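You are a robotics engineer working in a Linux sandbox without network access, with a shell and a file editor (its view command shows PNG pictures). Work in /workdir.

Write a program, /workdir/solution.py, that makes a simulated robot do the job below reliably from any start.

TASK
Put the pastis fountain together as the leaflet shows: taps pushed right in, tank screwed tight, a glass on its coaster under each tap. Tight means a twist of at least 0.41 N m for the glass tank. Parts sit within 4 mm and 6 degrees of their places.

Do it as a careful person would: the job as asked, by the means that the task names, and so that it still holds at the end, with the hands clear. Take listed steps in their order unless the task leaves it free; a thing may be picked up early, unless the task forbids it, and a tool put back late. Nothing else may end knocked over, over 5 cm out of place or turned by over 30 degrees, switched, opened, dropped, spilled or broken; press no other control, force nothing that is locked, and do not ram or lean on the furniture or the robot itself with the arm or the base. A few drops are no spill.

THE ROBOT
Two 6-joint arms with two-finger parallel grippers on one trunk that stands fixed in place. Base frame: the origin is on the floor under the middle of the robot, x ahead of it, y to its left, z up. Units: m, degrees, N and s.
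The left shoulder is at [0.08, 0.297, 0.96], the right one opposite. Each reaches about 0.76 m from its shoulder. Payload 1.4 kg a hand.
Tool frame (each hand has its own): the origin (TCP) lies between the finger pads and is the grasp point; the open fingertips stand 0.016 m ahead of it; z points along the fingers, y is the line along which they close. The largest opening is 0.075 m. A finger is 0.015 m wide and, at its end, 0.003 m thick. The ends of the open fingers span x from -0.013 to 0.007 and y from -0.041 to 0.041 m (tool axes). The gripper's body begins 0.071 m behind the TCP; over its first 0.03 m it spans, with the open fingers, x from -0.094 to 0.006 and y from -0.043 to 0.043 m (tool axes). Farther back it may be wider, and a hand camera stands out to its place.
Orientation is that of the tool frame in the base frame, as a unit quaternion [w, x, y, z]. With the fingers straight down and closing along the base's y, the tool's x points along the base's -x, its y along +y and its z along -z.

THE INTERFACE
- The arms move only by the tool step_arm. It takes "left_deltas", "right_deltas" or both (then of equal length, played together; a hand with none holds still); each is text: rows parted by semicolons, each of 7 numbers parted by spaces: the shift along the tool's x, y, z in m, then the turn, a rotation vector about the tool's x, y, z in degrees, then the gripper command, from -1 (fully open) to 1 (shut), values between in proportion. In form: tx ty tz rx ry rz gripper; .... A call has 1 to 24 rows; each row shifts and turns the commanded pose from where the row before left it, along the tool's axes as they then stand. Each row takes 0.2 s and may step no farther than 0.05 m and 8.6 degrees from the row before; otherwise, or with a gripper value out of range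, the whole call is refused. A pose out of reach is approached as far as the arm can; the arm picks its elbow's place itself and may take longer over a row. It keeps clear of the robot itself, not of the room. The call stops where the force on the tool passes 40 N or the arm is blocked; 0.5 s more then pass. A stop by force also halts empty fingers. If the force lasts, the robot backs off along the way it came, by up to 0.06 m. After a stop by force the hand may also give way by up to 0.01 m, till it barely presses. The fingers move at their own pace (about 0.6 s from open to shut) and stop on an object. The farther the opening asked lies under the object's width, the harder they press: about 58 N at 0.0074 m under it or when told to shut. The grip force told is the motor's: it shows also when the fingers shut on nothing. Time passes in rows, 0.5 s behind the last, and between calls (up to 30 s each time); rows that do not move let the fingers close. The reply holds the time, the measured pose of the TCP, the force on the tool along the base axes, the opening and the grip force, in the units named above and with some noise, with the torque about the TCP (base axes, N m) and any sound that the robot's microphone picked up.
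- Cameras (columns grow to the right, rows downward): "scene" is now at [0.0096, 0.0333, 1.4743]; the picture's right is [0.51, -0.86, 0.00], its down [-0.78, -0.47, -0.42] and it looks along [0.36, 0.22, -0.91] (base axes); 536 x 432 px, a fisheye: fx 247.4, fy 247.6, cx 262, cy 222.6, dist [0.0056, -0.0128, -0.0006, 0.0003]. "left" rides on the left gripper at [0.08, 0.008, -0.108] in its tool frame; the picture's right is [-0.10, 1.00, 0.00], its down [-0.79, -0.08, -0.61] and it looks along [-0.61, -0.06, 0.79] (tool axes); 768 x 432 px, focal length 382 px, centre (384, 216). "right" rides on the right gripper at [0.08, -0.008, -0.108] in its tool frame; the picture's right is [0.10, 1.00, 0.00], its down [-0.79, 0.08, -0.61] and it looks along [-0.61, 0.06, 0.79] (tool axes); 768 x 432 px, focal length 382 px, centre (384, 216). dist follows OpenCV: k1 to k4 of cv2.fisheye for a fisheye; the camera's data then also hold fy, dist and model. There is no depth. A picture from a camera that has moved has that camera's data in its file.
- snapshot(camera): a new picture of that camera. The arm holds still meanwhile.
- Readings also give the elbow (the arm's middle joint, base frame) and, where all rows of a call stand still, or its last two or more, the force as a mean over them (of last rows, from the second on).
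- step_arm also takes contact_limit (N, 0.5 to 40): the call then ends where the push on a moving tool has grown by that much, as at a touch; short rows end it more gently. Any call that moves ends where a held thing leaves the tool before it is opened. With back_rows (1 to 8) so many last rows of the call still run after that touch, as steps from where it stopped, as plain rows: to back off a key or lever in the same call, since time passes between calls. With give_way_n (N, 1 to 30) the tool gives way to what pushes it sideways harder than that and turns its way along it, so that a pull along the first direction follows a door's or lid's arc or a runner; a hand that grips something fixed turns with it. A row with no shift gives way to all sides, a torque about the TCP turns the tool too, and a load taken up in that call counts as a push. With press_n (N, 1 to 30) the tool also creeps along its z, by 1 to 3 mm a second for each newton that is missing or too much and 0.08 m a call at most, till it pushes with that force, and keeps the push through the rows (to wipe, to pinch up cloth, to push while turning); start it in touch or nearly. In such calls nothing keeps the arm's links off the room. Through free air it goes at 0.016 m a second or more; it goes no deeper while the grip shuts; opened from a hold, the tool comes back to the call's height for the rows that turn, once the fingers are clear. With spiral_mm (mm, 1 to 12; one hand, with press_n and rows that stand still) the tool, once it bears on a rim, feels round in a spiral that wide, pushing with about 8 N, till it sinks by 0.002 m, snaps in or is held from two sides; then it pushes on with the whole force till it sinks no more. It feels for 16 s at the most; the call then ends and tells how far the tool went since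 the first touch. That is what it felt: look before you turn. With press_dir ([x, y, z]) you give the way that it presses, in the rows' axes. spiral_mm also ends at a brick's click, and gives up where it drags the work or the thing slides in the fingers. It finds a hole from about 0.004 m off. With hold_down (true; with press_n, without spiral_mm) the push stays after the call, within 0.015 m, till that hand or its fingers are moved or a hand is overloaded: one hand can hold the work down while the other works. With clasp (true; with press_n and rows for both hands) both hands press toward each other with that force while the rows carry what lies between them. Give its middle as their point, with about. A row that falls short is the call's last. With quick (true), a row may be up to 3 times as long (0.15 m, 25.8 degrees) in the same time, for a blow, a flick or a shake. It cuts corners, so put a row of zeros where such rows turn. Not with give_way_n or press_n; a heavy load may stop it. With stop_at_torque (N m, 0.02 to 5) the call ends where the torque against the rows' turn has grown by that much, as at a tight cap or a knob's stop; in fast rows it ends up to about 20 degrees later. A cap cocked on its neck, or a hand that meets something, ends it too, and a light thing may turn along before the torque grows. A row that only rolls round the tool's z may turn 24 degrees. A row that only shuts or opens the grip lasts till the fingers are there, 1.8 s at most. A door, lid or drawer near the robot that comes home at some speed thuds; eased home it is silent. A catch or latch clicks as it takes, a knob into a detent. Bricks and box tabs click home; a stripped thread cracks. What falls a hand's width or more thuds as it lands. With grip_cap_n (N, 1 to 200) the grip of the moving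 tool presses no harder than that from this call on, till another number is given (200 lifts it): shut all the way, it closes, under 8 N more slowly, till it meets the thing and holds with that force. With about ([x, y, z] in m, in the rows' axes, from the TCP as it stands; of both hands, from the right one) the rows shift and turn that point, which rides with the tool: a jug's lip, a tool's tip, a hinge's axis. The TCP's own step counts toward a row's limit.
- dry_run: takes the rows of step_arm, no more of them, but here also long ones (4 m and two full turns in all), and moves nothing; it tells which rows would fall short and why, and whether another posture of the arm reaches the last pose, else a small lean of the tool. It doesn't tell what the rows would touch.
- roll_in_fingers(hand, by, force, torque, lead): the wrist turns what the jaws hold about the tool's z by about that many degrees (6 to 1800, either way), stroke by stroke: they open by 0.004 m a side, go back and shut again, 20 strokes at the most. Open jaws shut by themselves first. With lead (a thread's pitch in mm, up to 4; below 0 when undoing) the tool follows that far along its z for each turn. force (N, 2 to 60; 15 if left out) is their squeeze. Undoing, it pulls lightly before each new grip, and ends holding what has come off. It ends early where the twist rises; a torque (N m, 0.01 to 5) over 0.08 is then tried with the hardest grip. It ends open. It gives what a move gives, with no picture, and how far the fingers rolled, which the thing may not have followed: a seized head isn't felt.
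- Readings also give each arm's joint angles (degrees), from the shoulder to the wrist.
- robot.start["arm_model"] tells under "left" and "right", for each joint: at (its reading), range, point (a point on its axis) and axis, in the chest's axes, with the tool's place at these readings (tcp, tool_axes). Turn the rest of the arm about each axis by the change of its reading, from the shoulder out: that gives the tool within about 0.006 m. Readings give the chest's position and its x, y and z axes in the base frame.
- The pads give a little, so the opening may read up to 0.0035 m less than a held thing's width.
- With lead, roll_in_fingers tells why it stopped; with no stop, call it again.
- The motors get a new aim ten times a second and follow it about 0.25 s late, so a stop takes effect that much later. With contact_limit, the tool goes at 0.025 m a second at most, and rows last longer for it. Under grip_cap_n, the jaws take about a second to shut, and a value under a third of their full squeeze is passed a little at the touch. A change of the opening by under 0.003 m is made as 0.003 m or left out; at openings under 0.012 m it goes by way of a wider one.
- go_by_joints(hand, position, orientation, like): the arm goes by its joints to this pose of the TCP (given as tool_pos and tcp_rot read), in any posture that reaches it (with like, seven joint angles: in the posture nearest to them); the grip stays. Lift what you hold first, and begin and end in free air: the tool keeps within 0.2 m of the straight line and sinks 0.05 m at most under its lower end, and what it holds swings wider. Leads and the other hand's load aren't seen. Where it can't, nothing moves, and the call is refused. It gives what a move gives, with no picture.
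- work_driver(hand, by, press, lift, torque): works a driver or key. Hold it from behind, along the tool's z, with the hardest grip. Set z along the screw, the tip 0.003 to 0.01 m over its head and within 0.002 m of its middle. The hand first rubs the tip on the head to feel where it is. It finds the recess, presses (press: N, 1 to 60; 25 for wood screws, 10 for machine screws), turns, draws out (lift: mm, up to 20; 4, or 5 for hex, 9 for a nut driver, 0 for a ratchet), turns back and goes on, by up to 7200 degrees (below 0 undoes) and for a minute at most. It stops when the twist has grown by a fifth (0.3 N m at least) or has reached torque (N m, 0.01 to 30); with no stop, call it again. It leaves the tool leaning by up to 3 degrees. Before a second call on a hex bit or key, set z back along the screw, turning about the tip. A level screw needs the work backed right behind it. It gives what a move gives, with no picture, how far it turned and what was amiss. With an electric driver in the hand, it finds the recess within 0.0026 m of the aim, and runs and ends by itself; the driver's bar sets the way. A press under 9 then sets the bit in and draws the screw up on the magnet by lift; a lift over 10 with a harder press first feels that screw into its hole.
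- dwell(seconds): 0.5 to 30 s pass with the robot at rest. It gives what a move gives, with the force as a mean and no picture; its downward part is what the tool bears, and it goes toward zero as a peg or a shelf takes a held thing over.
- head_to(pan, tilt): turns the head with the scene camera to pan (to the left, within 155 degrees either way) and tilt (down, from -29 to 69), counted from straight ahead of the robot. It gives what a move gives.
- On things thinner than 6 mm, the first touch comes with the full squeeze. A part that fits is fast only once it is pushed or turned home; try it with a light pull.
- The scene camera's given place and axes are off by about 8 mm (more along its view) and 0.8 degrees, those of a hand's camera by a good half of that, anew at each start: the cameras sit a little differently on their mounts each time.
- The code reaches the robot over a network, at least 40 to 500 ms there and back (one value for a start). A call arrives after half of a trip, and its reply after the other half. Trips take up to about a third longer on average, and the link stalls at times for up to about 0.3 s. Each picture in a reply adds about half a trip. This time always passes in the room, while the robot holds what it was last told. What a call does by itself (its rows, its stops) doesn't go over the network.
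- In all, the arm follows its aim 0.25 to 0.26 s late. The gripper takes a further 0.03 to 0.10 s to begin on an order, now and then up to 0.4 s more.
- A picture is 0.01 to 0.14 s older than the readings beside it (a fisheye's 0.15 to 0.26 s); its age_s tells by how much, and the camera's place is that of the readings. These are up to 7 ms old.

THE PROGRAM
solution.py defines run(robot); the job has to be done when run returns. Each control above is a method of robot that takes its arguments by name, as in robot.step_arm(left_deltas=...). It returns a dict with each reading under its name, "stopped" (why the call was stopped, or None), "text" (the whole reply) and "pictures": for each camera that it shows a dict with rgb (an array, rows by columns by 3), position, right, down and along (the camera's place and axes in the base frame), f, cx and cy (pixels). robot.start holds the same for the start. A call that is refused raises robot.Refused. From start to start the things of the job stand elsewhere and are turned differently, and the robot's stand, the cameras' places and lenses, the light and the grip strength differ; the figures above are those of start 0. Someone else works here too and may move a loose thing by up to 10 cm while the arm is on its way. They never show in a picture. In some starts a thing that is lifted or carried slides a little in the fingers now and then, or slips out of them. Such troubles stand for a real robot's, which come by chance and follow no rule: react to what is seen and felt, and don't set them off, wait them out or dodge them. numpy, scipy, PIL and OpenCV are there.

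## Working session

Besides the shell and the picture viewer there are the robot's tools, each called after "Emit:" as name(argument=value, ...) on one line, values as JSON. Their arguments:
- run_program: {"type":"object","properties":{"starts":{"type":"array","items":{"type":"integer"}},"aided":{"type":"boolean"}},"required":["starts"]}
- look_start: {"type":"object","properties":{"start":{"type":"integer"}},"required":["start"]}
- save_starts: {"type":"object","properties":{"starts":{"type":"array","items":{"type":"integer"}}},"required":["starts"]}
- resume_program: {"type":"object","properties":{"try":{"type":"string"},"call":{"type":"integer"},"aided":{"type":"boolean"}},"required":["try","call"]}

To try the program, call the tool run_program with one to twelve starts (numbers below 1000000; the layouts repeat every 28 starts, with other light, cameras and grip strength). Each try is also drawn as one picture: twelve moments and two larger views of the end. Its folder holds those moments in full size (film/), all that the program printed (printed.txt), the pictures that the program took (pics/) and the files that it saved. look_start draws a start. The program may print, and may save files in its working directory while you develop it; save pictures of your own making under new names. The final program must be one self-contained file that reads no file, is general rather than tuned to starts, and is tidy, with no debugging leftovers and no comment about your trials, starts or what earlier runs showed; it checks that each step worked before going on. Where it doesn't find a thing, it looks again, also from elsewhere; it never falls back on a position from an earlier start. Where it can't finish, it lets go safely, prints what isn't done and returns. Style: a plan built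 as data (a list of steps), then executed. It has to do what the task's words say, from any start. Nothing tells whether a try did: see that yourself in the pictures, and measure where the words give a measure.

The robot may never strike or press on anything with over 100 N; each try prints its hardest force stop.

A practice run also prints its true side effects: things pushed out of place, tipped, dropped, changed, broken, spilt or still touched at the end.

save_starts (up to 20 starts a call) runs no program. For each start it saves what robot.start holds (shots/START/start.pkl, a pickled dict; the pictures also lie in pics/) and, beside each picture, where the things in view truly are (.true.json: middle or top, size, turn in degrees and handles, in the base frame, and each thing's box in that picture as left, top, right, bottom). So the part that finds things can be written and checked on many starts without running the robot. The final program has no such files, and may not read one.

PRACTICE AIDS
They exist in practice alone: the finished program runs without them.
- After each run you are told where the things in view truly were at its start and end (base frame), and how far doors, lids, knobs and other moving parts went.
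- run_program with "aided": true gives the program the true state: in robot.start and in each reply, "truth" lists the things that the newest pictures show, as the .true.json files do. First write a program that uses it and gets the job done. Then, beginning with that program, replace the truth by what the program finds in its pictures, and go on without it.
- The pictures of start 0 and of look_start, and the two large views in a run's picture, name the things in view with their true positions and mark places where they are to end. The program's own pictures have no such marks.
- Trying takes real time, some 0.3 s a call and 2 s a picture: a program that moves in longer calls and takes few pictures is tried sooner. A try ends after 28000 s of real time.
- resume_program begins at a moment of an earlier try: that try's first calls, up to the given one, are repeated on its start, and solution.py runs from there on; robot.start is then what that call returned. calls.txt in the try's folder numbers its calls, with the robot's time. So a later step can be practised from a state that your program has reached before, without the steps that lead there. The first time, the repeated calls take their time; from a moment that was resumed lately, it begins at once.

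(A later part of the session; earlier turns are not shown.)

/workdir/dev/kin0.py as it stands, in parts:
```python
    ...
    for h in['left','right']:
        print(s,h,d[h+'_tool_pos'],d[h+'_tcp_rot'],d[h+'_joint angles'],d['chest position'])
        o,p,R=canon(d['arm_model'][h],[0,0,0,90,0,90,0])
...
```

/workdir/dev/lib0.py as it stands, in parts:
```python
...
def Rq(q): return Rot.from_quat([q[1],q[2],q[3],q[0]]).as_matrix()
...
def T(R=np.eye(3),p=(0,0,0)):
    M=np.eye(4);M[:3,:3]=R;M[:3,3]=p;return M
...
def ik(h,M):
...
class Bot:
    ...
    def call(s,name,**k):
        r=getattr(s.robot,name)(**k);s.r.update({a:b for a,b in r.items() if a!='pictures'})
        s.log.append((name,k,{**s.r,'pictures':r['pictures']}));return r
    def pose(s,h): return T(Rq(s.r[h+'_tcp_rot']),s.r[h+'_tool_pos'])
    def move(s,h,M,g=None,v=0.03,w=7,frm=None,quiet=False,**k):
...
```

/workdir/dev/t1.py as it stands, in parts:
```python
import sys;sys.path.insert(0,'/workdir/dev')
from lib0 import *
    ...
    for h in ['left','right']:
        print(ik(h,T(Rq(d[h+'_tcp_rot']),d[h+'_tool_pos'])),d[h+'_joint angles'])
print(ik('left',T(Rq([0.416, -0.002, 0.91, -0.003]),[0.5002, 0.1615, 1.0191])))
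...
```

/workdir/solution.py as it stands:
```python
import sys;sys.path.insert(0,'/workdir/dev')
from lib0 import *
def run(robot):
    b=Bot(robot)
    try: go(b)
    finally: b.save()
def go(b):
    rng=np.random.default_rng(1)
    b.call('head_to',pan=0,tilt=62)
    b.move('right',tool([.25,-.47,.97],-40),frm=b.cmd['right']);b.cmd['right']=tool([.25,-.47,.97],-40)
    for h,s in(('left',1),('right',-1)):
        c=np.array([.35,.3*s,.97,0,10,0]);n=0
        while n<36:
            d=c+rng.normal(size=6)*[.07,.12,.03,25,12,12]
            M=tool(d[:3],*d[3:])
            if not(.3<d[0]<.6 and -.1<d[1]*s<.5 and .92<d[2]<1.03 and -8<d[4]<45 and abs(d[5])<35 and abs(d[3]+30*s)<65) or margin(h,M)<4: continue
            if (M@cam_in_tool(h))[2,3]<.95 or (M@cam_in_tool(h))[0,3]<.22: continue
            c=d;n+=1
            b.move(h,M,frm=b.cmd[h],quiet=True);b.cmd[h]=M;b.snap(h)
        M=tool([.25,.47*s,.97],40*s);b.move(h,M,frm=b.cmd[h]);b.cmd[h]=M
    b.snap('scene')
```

```bash
cd /workdir; cat > dev/sfm.py <<'E'
import sys;sys.path.insert(0,'/workdir/dev')
from lib0 import *
import cv2,scipy.sparse as sp
from scipy.sparse.linalg import spsolve
def load(run):
    V=[]
    for i,(n,k,r) in enumerate(pickle.load(open(f'/workdir/runs/{run}/log.pkl','rb'))):
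        for c,p in r['pictures'].items():
            if c=='scene': continue
            R=np.array([p['right'],p['down'],p['along']]).T;U,_,W=np.linalg.svd(R)
            V.append(dict(i=i,h=c,rgb=p['rgb'],C=T(U@W,p['position']),f=p['f'],c=np.array([p['cx'],p['cy']]),q=np.delete(r[c+'_joint angles'],2),tool=T(Rq(r[c+'_tcp_rot']),r[c+'_tool_pos']),F=r[c+'_force'],Tq=r[c+'_wrist_torque'],w=r[c+'_gripper_width']))
    return V
def sfm(run):
    V=load(run);sift=cv2.SIFT_create(1500,contrastThreshold=.015,enable_precise_upscale=True)
    mask={}
    for h in('left','right'):
        a=np.array([v['rgb'].astype(float) for v in V if v['h']==h]);ch=np.abs(a[...,0]-a[...,2])/(a.sum(-1)+60)
        mask[h]=cv2.erode((cv2.blur(ch.mean(0),(5,5))>.06).astype(np.uint8),np.ones((13,13)));cv2.imwrite(f'dev/mask_{h}.png',mask[h]*255)
    for v in V:
        k,d=sift.detectAndCompute(cv2.cvtColor(v['rgb'],cv2.COLOR_RGB2GRAY),mask[v['h']]);v['k']=np.array([x.pt for x in k]);v['d']=np.sqrt(d/d.sum(1,keepdims=True)).astype(np.float32)
        v['n']=(v['k']-v['c'])/v['f'];v['ray']=np.c_[v['n'],np.ones(len(k))]@v['C'][:3,:3].T
    par={}
    def find(a):
        while par.setdefault(a,a)!=a: par[a]=par[par[a]];a=par[a]
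        return a
    for i,a in enumerate(V):
        for j,b in enumerate(V[:i]):
            if a['C'][:3,2]@b['C'][:3,2]<.6: continue
            S=a['d']@b['d'].T;m=S.argmax(1);s1=S.max(1);back=S.argmax(0);S[np.arange(len(m)),m]=0
            ok=np.nonzero((np.sqrt(np.maximum(2-2*s1,0))<.72*np.sqrt(2-2*S.max(1)))&(back[m]==np.arange(len(m))))[0]
            t=a['C'][:3,3]-b['C'][:3,3];n=np.cross(t,a['ray'][ok]);n/=np.linalg.norm(n,axis=1,keepdims=True)
            ok=ok[np.abs((n*b['ray'][m[ok]]).sum(1))<.25]
            if len(ok)<18: continue
            E,inl=cv2.findEssentialMat(a['n'][ok],b['n'][m[ok]],np.eye(3),cv2.RANSAC,.999,1.2/380)
            if inl is None or inl.sum()<15: continue
            for x in ok[inl.ravel()>0]: par[find((i,x))]=find((j,m[x]))
    tr={}
    for a in list(par): tr.setdefault(find(a),[]).append(a)
    tr=[t for t in tr.values() if len(t)>=3 and len({a[0] for a in t})==len(t)]
    ci=np.array([a[0] for t in tr for a in t]);pi=np.array([n for n,t in enumerate(tr) for a in t]);uv=np.array([V[a[0]]['k'][a[1]] for t in tr for a in t])
    print(len(V),'views',len(tr),'tracks',len(ci),'obs')
    R=np.array([v['C'][:3,:3] for v in V]);P=np.array([v['C'][:3,3] for v in V]);R0=R.copy();P0=P.copy()
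    hi=np.array([v['h']=='right' for v in V]).astype(int);K=np.array([[v['f'],*v['c'],0] for h in('left','right') for v in [next(x for x in V if x['h']==h)]]);K0=K.copy()
    X=[]
    for t in tr:
        d=np.array([V[i]['ray'][k] for i,k in t]);d/=np.linalg.norm(d,axis=1,keepdims=True);o=P[[i for i,k in t]]
        best=None
        for z in [.2,.25,.3,.37,.45,.55,.7,.9,1.2,1.6,2.2,3,5]:
            x=(o+d*z).mean(0);e=x-o;c=((e*d).sum(1)/np.linalg.norm(e,axis=1)).mean()
            if best is None or c>best[0]: best=(c,x)
        X.append(best[1])
    X=np.array(X);N=len(V);M=len(X)
    def proj(R,P,X,K):
        Y=np.einsum('nji,nj->ni',R[ci],X[pi]-P[ci]);Y[:,2]=np.maximum(Y[:,2],.03);n=Y[:,:2]/Y[:,2:];k=K[hi[ci]]
        return n*(1+k[:,3:]*(n*n).sum(1,keepdims=True))*k[:,:1]+k[:,1:3]-uv,Y,n,k
    for it in range(60):
        e,Y,n,k=proj(R,P,X,K);s=max(.7,30*.85**it);w=1/np.sqrt(1+(e*e).sum(1)/s**2)
        Jp=np.zeros((len(e),2,3));Jp[:,0,0]=Jp[:,1,1]=1;Jp[:,:,2]=-n;Jp*=(k[:,0]/Y[:,2])[:,None,None]
        JX=Jp@R[ci].transpose(0,2,1);Jr=np.cross(JX,(X[pi]-P[ci])[:,None])
        JK=np.zeros((len(e),2,4));JK[:,:,0]=n;JK[:,0,1]=JK[:,1,2]=1;JK[:,:,3]=n*(n*n).sum(1,keepdims=True)*k[:,:1]
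        J=np.concatenate([Jr,-JX,JK,JX],2)*w[:,None,None]
        col=np.c_[ci[:,None]*6+np.arange(6),6*N+hi[ci][:,None]*4+np.arange(4),6*N+8+pi[:,None]*3+np.arange(3)]
        J=sp.csr_matrix((J.ravel(),(np.repeat(np.arange(2*len(e)),13),np.repeat(col,2,0).ravel())),shape=(2*len(e),6*N+8+3*M))
        kw=[1e4,1e4,1e4,1e8] if it<35 else [.01,.01,.01,10]
        pw=np.r_[np.tile([1/.06**2]*3+[1/.01**2]*3,N),kw,kw,np.full(3*M,10. if it>10 else 300.)]
        pe=np.r_[np.c_[Rot.from_matrix(R@R0.transpose(0,2,1)).as_rotvec(),P-P0].ravel(),(K-K0).ravel(),np.zeros(3*M)]
        H=(J.T@J+sp.diags(pw)).tocsr();g=J.T@(e*w[:,None]).ravel()+pw*pe;nc=6*N+8
        Cb=H[nc:,nc:].tobsr((3,3));Ci=sp.bsr_matrix((np.linalg.inv(Cb.data),Cb.indices,Cb.indptr));B=H[:nc,nc:];BC=B@Ci
        dc=-np.linalg.solve(H[:nc,:nc].toarray()-(BC@B.T).toarray(),g[:nc]-BC@g[nc:]);dx=-Ci@(g[nc:]+B.T@dc)
        d=dc[:6*N].reshape(N,6);R=Rot.from_rotvec(d[:,:3]).as_matrix()@R;P=P+d[:,3:];K=K+dc[6*N:].reshape(2,4);X=X+dx.reshape(M,3)
    en=np.linalg.norm(e,axis=1);print('median',np.median(en),'K',K,K0)
    for i,v in enumerate(V):
        v['Ct']=T(R[i],P[i]);v['nobs']=int(((ci==i)&(en<1.5)).sum());del v['d'],v['k'],v['n'],v['ray']
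    pickle.dump((V,X,K),open(f'/workdir/runs/{run}/sfm.pkl','wb'))
    return V
if __name__=='__main__':
  for run in sys.argv[1:]:
    V=sfm(run)
    for v in V[::4]:
        Tt=v['Ct']@np.linalg.inv(v['C'])@v['tool']
        print(v['i'],v['h'],v['nobs'],v['q'].round(),'cam',((v['Ct']-v['C'])[:3,3]*1000).round(1),'tcp',((Tt-v['tool'])[:3,3]*1000).round(1),'rot',Rot.from_matrix(v['Ct'][:3,:3]@v['C'][:3,:3].T).as_rotvec(degrees=True).round(1))
E
time python3 dev/sfm.py 006_start1 006_start7
```

```text
74 views 2194 tracks 12367 obs
median 0.2913518938838298 K [[382.2792 383.4631 215.6687  -0.0003]
 [382.4599 383.4983 215.7612  -0.0004]] [[382.2 384.  216.    0. ]
 [382.2 384.  216.    0. ]]
0 right 45 [31. 15. 85. 80. 90. 30.] cam [3.6 1.8 4.2] tcp [-0.   6.8  2. ] rot [0.7 1.7 2.6]
8 left 149 [ -1.  18.  85.  50. 101.   3.] cam [-0.   1.1 -2.7] tcp [ 1.6 -1.1 -0. ] rot [ 3.1 -0.8 -2.5]
16 left 148 [-13.  15.  90.  54.  86.   8.] cam [-0.6  1.9 -4.6] tcp [ 1.5  0.8 -1.6] rot [ 3.9 -0.8 -2.9]
24 left 108 [-25.  33.  74.  64.  85. -15.] cam [-1.5  3.5 -4.2] tcp [-1.5  3.4 -4.2] rot [ 3.9  0.2 -3.7]
32 left 65 [ 19.  33.  70.  65.  63. -33.] cam [ 0.5 -8.5 -4.7] tcp [-2.6 -9.7 -4.3] rot [ 0.9 -3.  -3. ]
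40 left 155 [ -1. -14. 138.  16.  84.  13.] cam [-2.6  2.7  4.1] tcp [-1.7  1.2  8.1] rot [ 3.5 -1.7 -1.4]
48 left 117 [-16.  32.  66.  80.  75. -50.] cam [ 4.4  2.4 -2.8] tcp [ 0.9  2.6 -5.9] rot [ 3.1 -0.8 -3.6]
56 left 135 [40. 41. 59. 75. 97. 61.] cam [-9.2 -4.2 -4.2] tcp [ -3.8 -10.4  -0.1] rot [-0.2 -2.5 -3.6]
64 left 107 [ 4. 18. 88. 66. 95. 65.] cam [-6.9 -2.1 -7.9] tcp [ 0.3 -1.2 -2.2] rot [ 3.  -1.6 -3.6]
72 left 142 [  4.  -2. 117.  48.  83. -30.] cam [1.6 0.  5. ] tcp [ 0.3 -1.3  4.7] rot [ 2.5 -1.7 -3.1]
81 right 5 [ 14.  41.  62.  81.  94. -16.] cam [-0.8  1.4  1.7] tcp [-5.5  5.   0.6] rot [0.9 1.7 1.9]
89 right 91 [21. 21. 92. 72. 85. 53.] cam [-0.2 -0.8  1.7] tcp [-1.5  4.2 -0. ] rot [1.2 1.2 2.4]
97 right 181 [ 35. -10. 111.  46.  94.  -8.] cam [3.3 4.7 7.8] tcp [-1.1  7.9  5. ] rot [-0.8  0.9  2.5]
105 right 256 [  4.  16.  99.  27.  73. -44.] cam [-0.1 -0.9  1.2] tcp [-3.8  1.5 -1.3] rot [-1.3  0.2  2.1]
113 right 156 [  2.  43.  54.  78.  53. -92.] cam [-1.4  1.5 -4.4] tcp [-4.4  1.5 -3.2] rot [ 0.6 -0.9  1.6]
121 right 154 [-16.   8. 105.  64.  72. -60.] cam [0.7 1.3 2.7] tcp [-2.9  4.   3. ] rot [ 0.  -0.3  2.5]
129 right 241 [ -4.   1. 107.  46.  66. -16.] cam [ 1.5 -2.   4.8] tcp [-0.8  1.2  4. ] rot [-0.9 -0.2  2.1]
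137 right 30 [-14.  30.  72.  47.  77. -53.] cam [ 0.6 -1.9 -1.3] tcp [-3.2  1.3 -4.1] rot [-1.3  0.7  2.5]
145 right 199 [  2. -11. 112.  58.  78. -53.] cam [3.2 3.4 5.8] tcp [-1.1  5.8  4.8] rot [-0.5  0.2  2.5]
74 views 2617 tracks 15880 obs
median 0.2908595685817745 K [[382.5251 383.5059 215.3518   0.0004]
 [382.1798 383.4792 215.465    0.0002]] [[382.2 384.  216.    0. ]
 [382.2 384.  216.    0. ]]
0 right 101 [44. 17. 88. 75. 90. 44.] cam [ 1.4  5.9 -8.1] tcp [ 1.8  2.3 -8. ] rot [-0.8 -0.1 -1.6]
8 left 183 [ -0.  18.  85.  50. 102.   3.] cam [ 5.1 -3.6 -0.7] tcp [4.3 5.  0.9] rot [-3.3 -1.4  5.7]
16 left 195 [-12.  15.  90.  54.  86.   8.] cam [ 8.6 -4.5  2.3] tcp [5.7 3.3 0.7] rot [-2.8  0.2  5.9]
24 left 93 [-25.  33.  74.  64.  85. -15.] cam [12.4 -3.6  2.3] tcp [10.5  4.2  0.9] rot [-1.5  0.7  6.2]
32 left 80 [ 20.  33.  70.  65.  62. -33.] cam [-5.6  5.9  7.3] tcp [ 1.1 11.2  2.1] rot [1.2 3.7 5.4]
40 left 175 [ -1. -14. 138.  15.  84.  14.] cam [ 2.5 -1.3  0.2] tcp [ 1.4  7.7 -2.7] rot [-4.9  1.   5.2]
48 left 108 [-16.  31.  66.  80.  75. -51.] cam [1.8 4.9 4.3] tcp [ 6.4 12.   2.2] rot [-0.7  2.2  6.3]
56 left 91 [40. 41. 59. 75. 96. 61.] cam [ 1.6 -5.7  1.3] tcp [0.6 4.2 3.4] rot [ 0.  -1.4  6.4]
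64 left 110 [ 4. 18. 88. 66. 95. 65.] cam [14.6 -4.   3.3] tcp [7.8 1.5 3.7] rot [-0.3 -0.9  6.2]
72 left 142 [  4.  -2. 118.  48.  83. -31.] cam [-3.4  6.1 -0.1] tcp [ 1.7 13.8 -0.3] rot [-1.5  1.2  6.3]
81 right 41 [ 14.  42.  61.  82.  94. -15.] cam [-1.6 -0.4 -5.6] tcp [-0.  -3.2 -5.7] rot [-0.6 -0.3 -1.7]
89 right 30 [21. 20. 93. 72. 85. 52.] cam [ 1.  -2.  -6.7] tcp [ 0.7 -3.2 -6.6] rot [ 0.2 -0.3 -1.5]
97 right 337 [ 35. -10. 112.  46.  94.  -8.] cam [-0.   6.2 -2.6] tcp [ 2.4  2.8 -3.6] rot [-1.  -0.3 -1.5]
105 right 395 [  5.  16.  99.  27.  73. -44.] cam [ 0.4 -2.1  1.3] tcp [ 3.5 -5.2  0.7] rot [-0.7 -0.4 -1.7]
113 right 258 [  2.  43.  53.  79.  53. -92.] cam [-4.6 -1.7  1.7] tcp [ 0.3 -2.  -0.5] rot [-0.9 -1.1 -1.9]
121 right 226 [-15.   8. 104.  64.  72. -60.] cam [-7.3  0.5 -2.9] tcp [-4.3 -1.8 -3. ] rot [-0.5 -0.6 -1.4]
129 right 331 [ -4.   2. 106.  46.  66. -17.] cam [-1.   0.  -0.4] tcp [ 1.  -3.3 -0.2] rot [-0.5 -0.3 -1.6]
137 right 77 [-14.  29.  72.  46.  77. -53.] cam [-1.9 -5.3  0.4] tcp [ 0.3 -8.4  0.6] rot [-0.3 -0.3 -1.6]
145 right 315 [  2. -12. 112.  58.  78. -53.] cam [-5.5  1.9 -1.7] tcp [-1.9 -1.  -1.8] rot [-0.7 -0.7 -1.7]
real	1m31.360s
user	2m22.039s
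sys	0m5.483s
```

```bash
cd /workdir; cat > dev/kfit.py <<'E'
import sys;sys.path.insert(0,'/workdir/dev')
from lib0 import *
from scipy.optimize import least_squares
PT=np.array([[.06,0,0],[.08,0,0],[.08,0,.264],[.325,0,.324],[.399,0,.324],[.434,0,.324]])
def axes(h,q):
    s=1 if h=='left' else -1
    A=np.array([[0,0,-s],[0,1,0],[0,1,0],[0,1,0],[0,0,s],[-s,0,0.]]);R=np.eye(3);t=np.array([0,.3*s,.96]);Ps=[];As=[]
    for p,a,d in zip(PT,A,q-[0,0,90,0,90,0]):
        p=R@p+t;a=R@a;Ps.append(p);As.append(a);Ri=Rot.from_rotvec(a*np.radians(d)).as_matrix();R=Ri@R;t=Ri@(t-p)+p
    return np.array(Ps),np.array(As),T(R@np.array([[0,0,1],[0,1,0],[-1,0,0.]]),R@[.5653,0,.28]+t)
def X6(x): return T(Rot.from_rotvec(x[:3],degrees=True).as_matrix(),x[3:]/1000)
def grav(h,q):
    P,A,M=axes(h,q);cm=[(P[1]+P[2])/2,(P[2]+P[3])/2,P[3]*.5+P[4]*.5,P[4],M[:3,3]-.044*M[:3,0]-.1*M[:3,2]];m=[1.4,1,.45,.4,.7]
    return np.array([0]+[sum(np.cross(c-P[j],[0,0,-9.81*w])@A[j] for c,w in list(zip(cm,m))[j-1:]) for j in range(1,6)])
if __name__=='__main__':
  for run in sys.argv[1:]:
    V,X,K=pickle.load(open(f'/workdir/runs/{run}/sfm.pkl','rb'));V=[v for v in V if v['nobs']>50]
    for v in V:
        v['q']=ik(v['h'],v['tool']);v['g']=grav(v['h'],v['q']);v['ct']=np.linalg.inv(v['tool'])@v['C']
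    for use in (0,1):
      def res(x,full=False):
        G=X6(x[:6]);o=[]
        for v in V:
            y=x[7:25] if v['h']=='left' else x[25:43]
            C=axes(v['h'],v['q']+y[:6]+use*y[12:18]*v['g'])[2]@v['ct']@X6(y[6:12])
            Ct=v['Ct'].copy();Ct[:3,3]=(Ct[:3,3]-[.4,0,.9])*(1+x[6]/100);Ct=G@Ct;Ct[:3,3]+=[.4,0,.9]
            o.append(np.r_[Rot.from_matrix(Ct[:3,:3]@C[:3,:3].T).as_rotvec(degrees=True),(Ct-C)[:3,3]*1000])
        o=np.array(o)
        if full: return o
        return np.r_[(o*[3,3,3,1,1,1]).ravel(),x[:7]/30,np.tile([.3]*6+[2]*3+[.3]*3+[.3]*6,2)*x[7:]]
      x=least_squares(res,np.zeros(43)).x;o=res(x,True)
      print(run,use,'gauge',x[:7].round(1));
      for h,y in(('left',x[7:25]),('right',x[25:])):
        m=np.array([v['h']==h for v in V]);print('  ',h,'off',y[:6].round(1),'cam',y[6:12].round(1),'sag',y[12:].round(2),'rms',o[m].std(0).round(2))
    pickle.dump((V,x,o),open(f'/workdir/runs/{run}/kfit.pkl','wb'))
    # residuals in joint space
    for v,e in list(zip(V,o))[:26]:
        P,A,M=axes(v['h'],v['q']);J=np.r_[A.T,np.cross(A,v['C'][:3,3]-P).T*np.radians(1000)]
        print(v['i'],v['h'][0],v['q'].round(),np.linalg.solve(J,e).round(1),v['g'].round(1))
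E
time python3 dev/kfit.py 006_start1 006_start7
```

```text
006_start1 0 gauge [ 0.3 -2.2 -0.5 15.8 -3.7 -3.1  0.6]
   left off [ 1.8  0.6 -0.3 -3.6  2.9 -2.5] cam [-0.4 -0.3 -0.1 -1.  -0.5  0.9] sag [-0. -0. -0. -0.  0. -0.] rms [0.14 0.08 0.13 0.63 0.71 0.66]
   right off [-1.2  0.7  0.3 -2.  -1.2 -3. ] cam [ 0.1 -0.1 -0.3  2.5  2.8  1.6] sag [0. 0. 0. 0. 0. 0.] rms [0.17 0.14 0.14 0.75 0.87 0.55]
006_start1 1 gauge [ 0.3 -2.2 -0.5 15.3 -3.5 -3.1  0.5]
   left off [ 1.8  0.1 -1.7 -3.4  2.9 -2.5] cam [-0.5 -0.3 -0.1 -1.1 -1.1  1.7] sag [0.   0.04 0.26 0.02 0.89 0.  ] rms [0.13 0.09 0.12 0.63 0.68 0.5 ]
   right off [-1.2  0.6  0.9 -1.9 -1.2 -3. ] cam [ 0.  -0.1 -0.4  2.8  2.2  2.2] sag [ 0.    0.01 -0.13  0.48 -0.06  0.  ] rms [0.17 0.11 0.14 0.65 0.89 0.48]
4 l [-20.   5.  98.  64.  74. -55.] [-0.1  0.  -0.1  0.2  0.1  0.1] [ 0.   6.2  5.4  0.3  0.1 -0. ]
6 l [-33.   5.  98.  67.  72. -68.] [ 0.1  0.1 -0.3  0.3  0.2 -0.1] [ 0.   6.   5.3  0.3  0.1 -0. ]
8 l [ -1.  18.  85.  50. 101.   3.] [-0.2  0.   0.1 -0.2 -0.1 -0.1] [ 0.   8.3  5.7  0.6 -0.1  0. ]
10 l [ 23.  34.  57.  79. 101.  39.] [-0.2  0.2 -0.4  0.1 -0.  -0.1] [ 0.   9.9  5.2  0.2 -0.1 -0. ]
12 l [ 9. 27. 69. 63. 97. 10.] [ 0.1  0.1 -0.1 -0.   0.1  0. ] [ 0.   9.4  5.5  0.5 -0.1  0. ]
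14 l [  2.  24.  81.  52.  83. -16.] [ 0.1  0.1 -0.1  0.   0.   0. ] [0.  9.  5.6 0.6 0.1 0. ]
16 l [-13.  15.  90.  54.  86.   8.] [ 0.2 -0.   0.1 -0.1  0.1  0. ] [0.  7.8 5.6 0.5 0.  0. ]
18 l [-21.  29.  75.  51.  82.  -4.] [ 0.1 -0.1  0.1 -0.1  0.2 -0. ] [0.  9.7 5.7 0.6 0.1 0. ]
20 l [-19.  42.  57.  67.  88.  -1.] [-0.2 -0.4  1.  -0.7 -0.  -0.1] [ 0.  11.   5.4  0.4  0.   0. ]
22 l [-25.  44.  55.  72.  85. -15.] [ 0.1 -0.4  0.7 -0.4  0.2  0. ] [ 0.  11.1  5.3  0.2  0.   0. ]
24 l [-25.  33.  74.  64.  85. -15.] [ 0.1 -0.  -0.   0.1  0.1 -0.1] [0.  9.9 5.3 0.2 0.  0. ]
26 l [ 17.  34.  72.  53.  80. -14.] [-0.2  0.1 -0.1 -0.  -0.   0. ] [ 0.  10.3  5.6  0.5  0.1 -0. ]
28 l [33. 42. 63. 42. 82. 11.] [-0.1  0.3 -0.6  0.2 -0.1  0. ] [ 0.  11.5  5.8  0.8  0.1 -0. ]
30 l [ 20.  14. 103.  45.  75. -12.] [ 0.2 -0.   0.1 -0.2 -0.   0.2] [ 0.   7.4  5.4  0.4  0.1 -0. ]
32 l [ 19.  33.  70.  65.  63. -33.] [ 0.2  0.1 -0.2  0.  -0.   0.1] [ 0.   9.9  5.4  0.3  0.2 -0. ]
36 l [ -5.  17.  98.  48.  64. -46.] [ 0.2  0.1 -0.1  0.1 -0.  -0. ] [0.  7.8 5.4 0.4 0.2 0. ]
38 l [ -2.  -7. 129.  24.  75.  -5.] [-0.1 -0.   0.   0.1  0.  -0. ] [ 0.   4.5  5.6  0.8  0.1 -0. ]
40 l [ -1. -14. 138.  16.  84.  13.] [-0.1 -0.1  0.1  0.   0.  -0.1] [0.  3.6 5.7 0.9 0.  0. ]
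42 l [  4.   7. 113.  29.  82.   9.] [-0.1 -0.1  0.2 -0.   0.1  0.1] [ 0.   6.6  5.6  0.7  0.1 -0. ]
44 l [-10.   7. 116.  21.  77.  12.] [ 0.2  0.   0.1 -0.   0.3  0. ] [ 0.   6.7  5.6  0.8  0.1 -0. ]
46 l [-24.  51.  44.  71.  69. -27.] [ 0.1 -0.5  1.  -0.8  0.1  0.1] [ 0.  11.9  5.3  0.3  0.2  0. ]
48 l [-16.  32.  66.  80.  75. -50.] [-0.2  0.1 -0.1 -0.  -0.1  0. ] [ 0.   9.5  5.1  0.1  0.1 -0. ]
50 l [ 29.  12. 101.  62.  84. -28.] [-0.2  0.1 -0.3  0.3 -0.4 -0.1] [ 0.   6.8  5.1  0.1  0.  -0. ]
52 l [45. 19. 90. 50. 94. 22.] [-0.1  0.1 -0.2  0.1 -0.2  0. ] [ 0.   8.3  5.6  0.5 -0.  -0. ]
54 l [ 32.   7. 110.  43.  96.  15.] [ 0.2 -0.1  0.1 -0.  -0.2  0. ] [ 0.   6.5  5.4  0.5 -0.   0. ]
56 l [40. 41. 59. 75. 97. 61.] [-0.1  0.1 -0.4  0.2 -0.1 -0.1] [ 0.  10.7  5.2  0.1 -0.1  0. ]
006_start7 0 gauge [ 0.5  1.2  2.  -5.5  1.5 -3.5 -1.7]
   left off [-0.3  0.1  0.7  0.6  1.1  7.6] cam [ 0.   0.1 -0.3  3.4 -0.6 -5.2] sag [-0.  0. -0. -0. -0.  0.] rms [0.12 0.12 0.12 0.51 0.96 0.72]
   right off [ 0.2  0.6  0.4 -0.5 -0.4 -0.2] cam [ 0.6 -0.1  0.  -1.7 -0.4  8.6] sag [0. 0. 0. 0. 0. 0.] rms [0.13 0.11 0.13 0.7  0.83 0.58]
006_start7 1 gauge [ 0.5  1.3  2.  -6.4  1.6 -2.7 -1.8]
   left off [-0.3 -0.5  1.   0.9  1.1  7.6] cam [-0.1  0.1 -0.3  3.3 -1.4 -4.3] sag [-0.    0.06 -0.09  0.67  1.2  -0.  ] rms [0.09 0.08 0.12 0.48 0.91 0.63]
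   right off [ 0.3  0.1  0.8 -0.3 -0.4 -0.2] cam [ 0.5 -0.1 -0.  -1.5 -0.6  9.1] sag [ 0.    0.04 -0.07  0.24  0.59  0.  ] rms [0.11 0.08 0.13 0.67 0.79 0.49]
0 r [44. 17. 88. 75. 90. 44.] [-0.   0.2 -0.3  0.2  0.1 -0. ] [ 0.   7.5  5.1  0.  -0.   0. ]
0 l [26.  7. 88. 85. 90. 26.] [-0.3  0.1 -0.3  0.2 -0.1 -0.3] [ 0.  6.  5.  0. -0. -0.]
4 l [-19.   5.  99.  63.  74. -55.] [ 0.   0.1  0.   0.   0.  -0.1] [0.  6.1 5.4 0.3 0.1 0. ]
6 l [-33.   5.  98.  67.  73. -68.] [ 0.   0.1  0.2 -0.2  0.   0. ] [0.  6.  5.3 0.3 0.1 0. ]
8 l [ -0.  19.  85.  50. 102.   3.] [-0.2 -0.1  0.3 -0.3 -0.2 -0.1] [ 0.   8.4  5.7  0.6 -0.1  0. ]
10 l [ 23.  35.  56.  80. 101.  39.] [ 0.  -0.2  0.4 -0.3  0.1  0.1] [ 0.  10.   5.2  0.2 -0.1 -0. ]
12 l [ 9. 26. 70. 63. 97. 10.] [ 0.2 -0.1  0.5 -0.4  0.1  0.1] [ 0.   9.2  5.5  0.5 -0.  -0. ]
14 l [  2.  23.  82.  51.  83. -16.] [ 0.2 -0.   0.2 -0.2  0.1  0.1] [0.  9.  5.6 0.6 0.1 0. ]
16 l [-12.  15.  90.  54.  86.   8.] [ 0.   0.   0.2 -0.2 -0.1 -0.1] [ 0.   7.8  5.6  0.5  0.  -0. ]
18 l [-21.  28.  76.  50.  82.  -4.] [ 0.2 -0.1  0.2 -0.2  0.1  0.1] [ 0.   9.7  5.7  0.6  0.1 -0. ]
20 l [-20.  42.  57.  66.  88.  -1.] [-0.1  0.4 -0.9  0.6  0.1 -0.1] [ 0.  11.   5.4  0.4  0.  -0. ]
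22 l [-24.  44.  55.  72.  85. -15.] [ 0.2 -0.1  0.1 -0.1  0.1  0.1] [ 0.  11.1  5.3  0.2  0.   0. ]
24 l [-25.  33.  74.  64.  85. -15.] [ 0.2  0.2 -0.2  0.1 -0.  -0. ] [ 0.   9.9  5.3  0.2  0.  -0. ]
26 l [ 17.  33.  74.  52.  80. -13.] [-0.1 -0.2  0.3 -0.1  0.1  0.1] [ 0.  10.2  5.6  0.5  0.1 -0. ]
28 l [33. 41. 64. 42. 83. 11.] [-0.1 -0.3  0.5 -0.2 -0.1  0. ] [ 0.  11.4  5.8  0.8  0.   0. ]
30 l [ 20.  14. 103.  45.  75. -12.] [ 0.2  0.1 -0.2  0.2  0.2  0. ] [0.  7.3 5.4 0.4 0.1 0. ]
32 l [ 19.  33.  70.  65.  62. -33.] [ 0.1  0.  -0.   0.1  0.1 -0.1] [ 0.   9.9  5.4  0.3  0.2 -0. ]
34 l [  3.  40.  62.  75.  60. -67.] [ 0.2 -0.4  0.7 -0.5  0.2  0.1] [ 0.  10.6  5.1  0.1  0.2 -0. ]
36 l [ -5.  17.  98.  48.  64. -46.] [ 0.   0.   0.1  0.  -0.1 -0.1] [0.  7.9 5.4 0.4 0.2 0. ]
38 l [ -2.  -7. 129.  24.  75.  -5.] [-0.3  0.1 -0.2  0.2 -0.2 -0.2] [0.  4.6 5.6 0.8 0.1 0. ]
40 l [ -1. -14. 138.  15.  84.  13.] [-0.3 -0.2 -0.1  0.3 -0.1 -0.1] [0.  3.6 5.7 0.9 0.  0. ]
42 l [  4.   7. 114.  28.  82.   9.] [-0.3 -0.1 -0.   0.1 -0.  -0. ] [0.  6.6 5.6 0.7 0.1 0. ]
44 l [ -9.   7. 116.  21.  77.  12.] [-0.  -0.1  0.1 -0.1 -0.1 -0.1] [0.  6.6 5.6 0.8 0.1 0. ]
46 l [-24.  51.  44.  70.  69. -27.] [ 0.1 -0.6  1.1 -0.6  0.   0.1] [ 0.  11.9  5.4  0.4  0.2 -0. ]
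48 l [-16.  32.  66.  80.  75. -51.] [-0.2 -0.1  0.3 -0.3 -0.   0.1] [0.  9.5 5.1 0.1 0.1 0. ]
50 l [ 28.  12. 100.  63.  83. -28.] [-0.2 -0.1  0.2  0.  -0.  -0.2] [0.  6.9 5.1 0.1 0.1 0. ]
real	0m31.545s
user	0m34.348s
sys	0m0.384s
```

```bash
cd /workdir; ls -la --time-style=full-iso runs/006_start*/log.pkl runs/006_start*/solution.py; cat > dev/t2.py <<'E'
import sys;sys.path.insert(0,'/workdir/dev')
from kfit import *
import matplotlib
E
python3 dev/t2.py 2>&1 | tail -1; cat > dev/t2.py <<'E'
import sys;sys.path.insert(0,'/workdir/dev')
from kfit import *
for run in ['006_start1','006_start7']:
  L=pickle.load(open(f'/workdir/runs/{run}/log.pkl','rb'))
  for h in('left','right'):
    P=lambda r:T(Rq(r[h+'_tcp_rot']),r[h+'_tool_pos'])
    C=P(L[0][2]);qp=ik(h,C);D=[]
    for n,k,r in L[1:]:
        if h+'_deltas' not in k: continue
        for row in k[h+'_deltas'].split(';'):
            x=np.array(row.split(),float);qc0=ik(h,C);C=C@T(Rot.from_rotvec(x[3:6],degrees=True).as_matrix(),x[:3])
        qc=ik(h,C);q=ik(h,P(r));Pp,A,M=axes(h,q);J=np.r_[np.cross(A,M[:3,3]-Pp).T,A.T]
        D.append(np.r_[qc-q,qc-qc0,J.T@np.r_[r[h+'_force'],r[h+'_wrist_torque']],grav(h,q)])
    D=np.array(D);print(run,h)
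    for j in range(6):
        m=np.abs(D[:,6+j])>.5;e=D[m,j];sg=np.sign(D[m,6+j]);tq=D[m,12+j]
        c=np.linalg.lstsq(np.c_[sg,np.ones(len(e))],e,rcond=None)[0];k=np.polyfit(e,tq,1)
        print('  j',j,'band %.2f bias %.2f res %.2f'%(*c,(e-c[0]*sg-c[1]).std()),'tau/deg %.3f %.3f res %.3f'%(*k,(tq-np.polyval(k,e)).std()), 'sorted',np.sort((e-c[1])*sg)[::5].round(2))
E
python3 dev/t2.py
```

```text
-rw-r--r-- 1 agent agent 75523973 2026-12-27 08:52:50.697617349 +0000 runs/006_start1/log.pkl
-rw-r--r-- 1 agent agent      931 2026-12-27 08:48:15.438194491 +0000 runs/006_start1/solution.py
-rw-r--r-- 1 agent agent 75538291 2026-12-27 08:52:01.081619577 +0000 runs/006_start7/log.pkl
-rw-r--r-- 1 agent agent      931 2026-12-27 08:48:17.056137575 +0000 runs/006_start7/solution.py
ModuleNotFoundError: No module named 'matplotlib'
006_start1 left
  j 0 band 0.19 bias 0.05 res 0.20 tau/deg -0.235 0.013 res 0.263 sorted [-0.25  0.03  0.12  0.21  0.26  0.33  0.68]
  j 1 band 0.61 bias -0.11 res 0.29 tau/deg 0.623 0.102 res 0.517 sorted [0.15 0.35 0.45 0.54 0.71 0.85 0.94]
  j 2 band 0.55 bias 0.02 res 0.45 tau/deg -1.508 0.067 res 1.188 sorted [-0.62  0.12  0.32  0.45  0.56  0.71  1.16]
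  j 3 band 0.44 bias -0.01 res 0.37 tau/deg 0.243 0.067 res 1.105 sorted [-0.2  -0.03  0.25  0.3   0.64  0.76  0.94]
  j 4 band 0.43 bias 0.02 res 0.15 tau/deg 0.004 0.002 res 0.110 sorted [0.1  0.27 0.39 0.47 0.51 0.6 ]
  j 5 band 0.38 bias -0.04 res 0.20 tau/deg -0.125 -0.007 res 0.101 sorted [-0.05  0.21  0.27  0.36  0.4   0.49  0.6 ]
006_start1 right
  j 0 band 0.24 bias 0.05 res 0.15 tau/deg -0.574 0.018 res 0.371 sorted [-0.12  0.13  0.16  0.21  0.24  0.29  0.39  0.67]
  j 1 band 0.61 bias -0.06 res 0.28 tau/deg 0.712 0.091 res 0.532 sorted [-0.2   0.42  0.51  0.59  0.71  0.78  1.  ]
  j 2 band 0.63 bias -0.28 res 0.33 tau/deg -1.750 -0.457 res 0.839 sorted [0.03 0.33 0.43 0.54 0.7  0.87 0.99]
  j 3 band 0.49 bias -0.01 res 0.29 tau/deg 0.453 0.213 res 1.009 sorted [-0.12  0.24  0.39  0.55  0.6   0.77  1.1 ]
  j 4 band 0.37 bias 0.14 res 0.21 tau/deg 0.079 -0.016 res 0.128 sorted [-0.    0.18  0.25  0.33  0.38  0.46  0.59]
  j 5 band 0.45 bias 0.04 res 0.17 tau/deg -0.163 0.005 res 0.141 sorted [0.04 0.28 0.34 0.39 0.51 0.56 0.61 0.67]
006_start7 left
  j 0 band 0.27 bias -0.03 res 0.14 tau/deg -0.526 0.037 res 0.329 sorted [0.02 0.12 0.21 0.28 0.33 0.41 0.55]
  j 1 band 0.72 bias -0.08 res 0.30 tau/deg 0.672 0.222 res 0.384 sorted [-0.36  0.58  0.62  0.74  0.86  0.91  1.05]
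  j 2 band 0.55 bias -0.23 res 0.34 tau/deg -1.856 -0.122 res 0.977 sorted [-0.7   0.3   0.38  0.57  0.66  0.8   0.95]
  j 3 band 0.43 bias 0.24 res 0.29 tau/deg 0.776 0.057 res 1.066 sorted [-0.49  0.09  0.35  0.47  0.58  0.63  0.74]
  j 4 band 0.41 bias 0.02 res 0.16 tau/deg 0.069 -0.008 res 0.126 sorted [0.08 0.27 0.36 0.41 0.49 0.55]
  j 5 band 0.35 bias 0.05 res 0.18 tau/deg -0.174 0.001 res 0.108 sorted [0.05 0.15 0.27 0.34 0.4  0.46 0.6 ]
006_start7 right
  j 0 band 0.23 bias 0.05 res 0.16 tau/deg -0.656 0.082 res 0.395 sorted [-0.1   0.05  0.14  0.2   0.26  0.32  0.41  0.57]
  j 1 band 0.76 bias 0.06 res 0.33 tau/deg 0.684 -0.013 res 0.473 sorted [0.18 0.45 0.54 0.66 0.91 1.05 1.3 ]
  j 2 band 0.68 bias -0.22 res 0.46 tau/deg -1.630 -0.360 res 1.103 sorted [-0.49  0.22  0.4   0.54  0.86  0.99  1.11]
  j 3 band 0.48 bias 0.05 res 0.35 tau/deg 0.484 0.135 res 1.175 sorted [-0.42  0.19  0.4   0.5   0.64  0.87  1.07]
  j 4 band 0.44 bias 0.03 res 0.21 tau/deg 0.028 0.002 res 0.136 sorted [-0.19  0.25  0.34  0.43  0.5   0.58  0.67]
  j 5 band 0.44 bias 0.14 res 0.21 tau/deg -0.160 0.032 res 0.160 sorted [-0.25  0.24  0.35  0.41  0.46  0.51  0.64  0.73]
```

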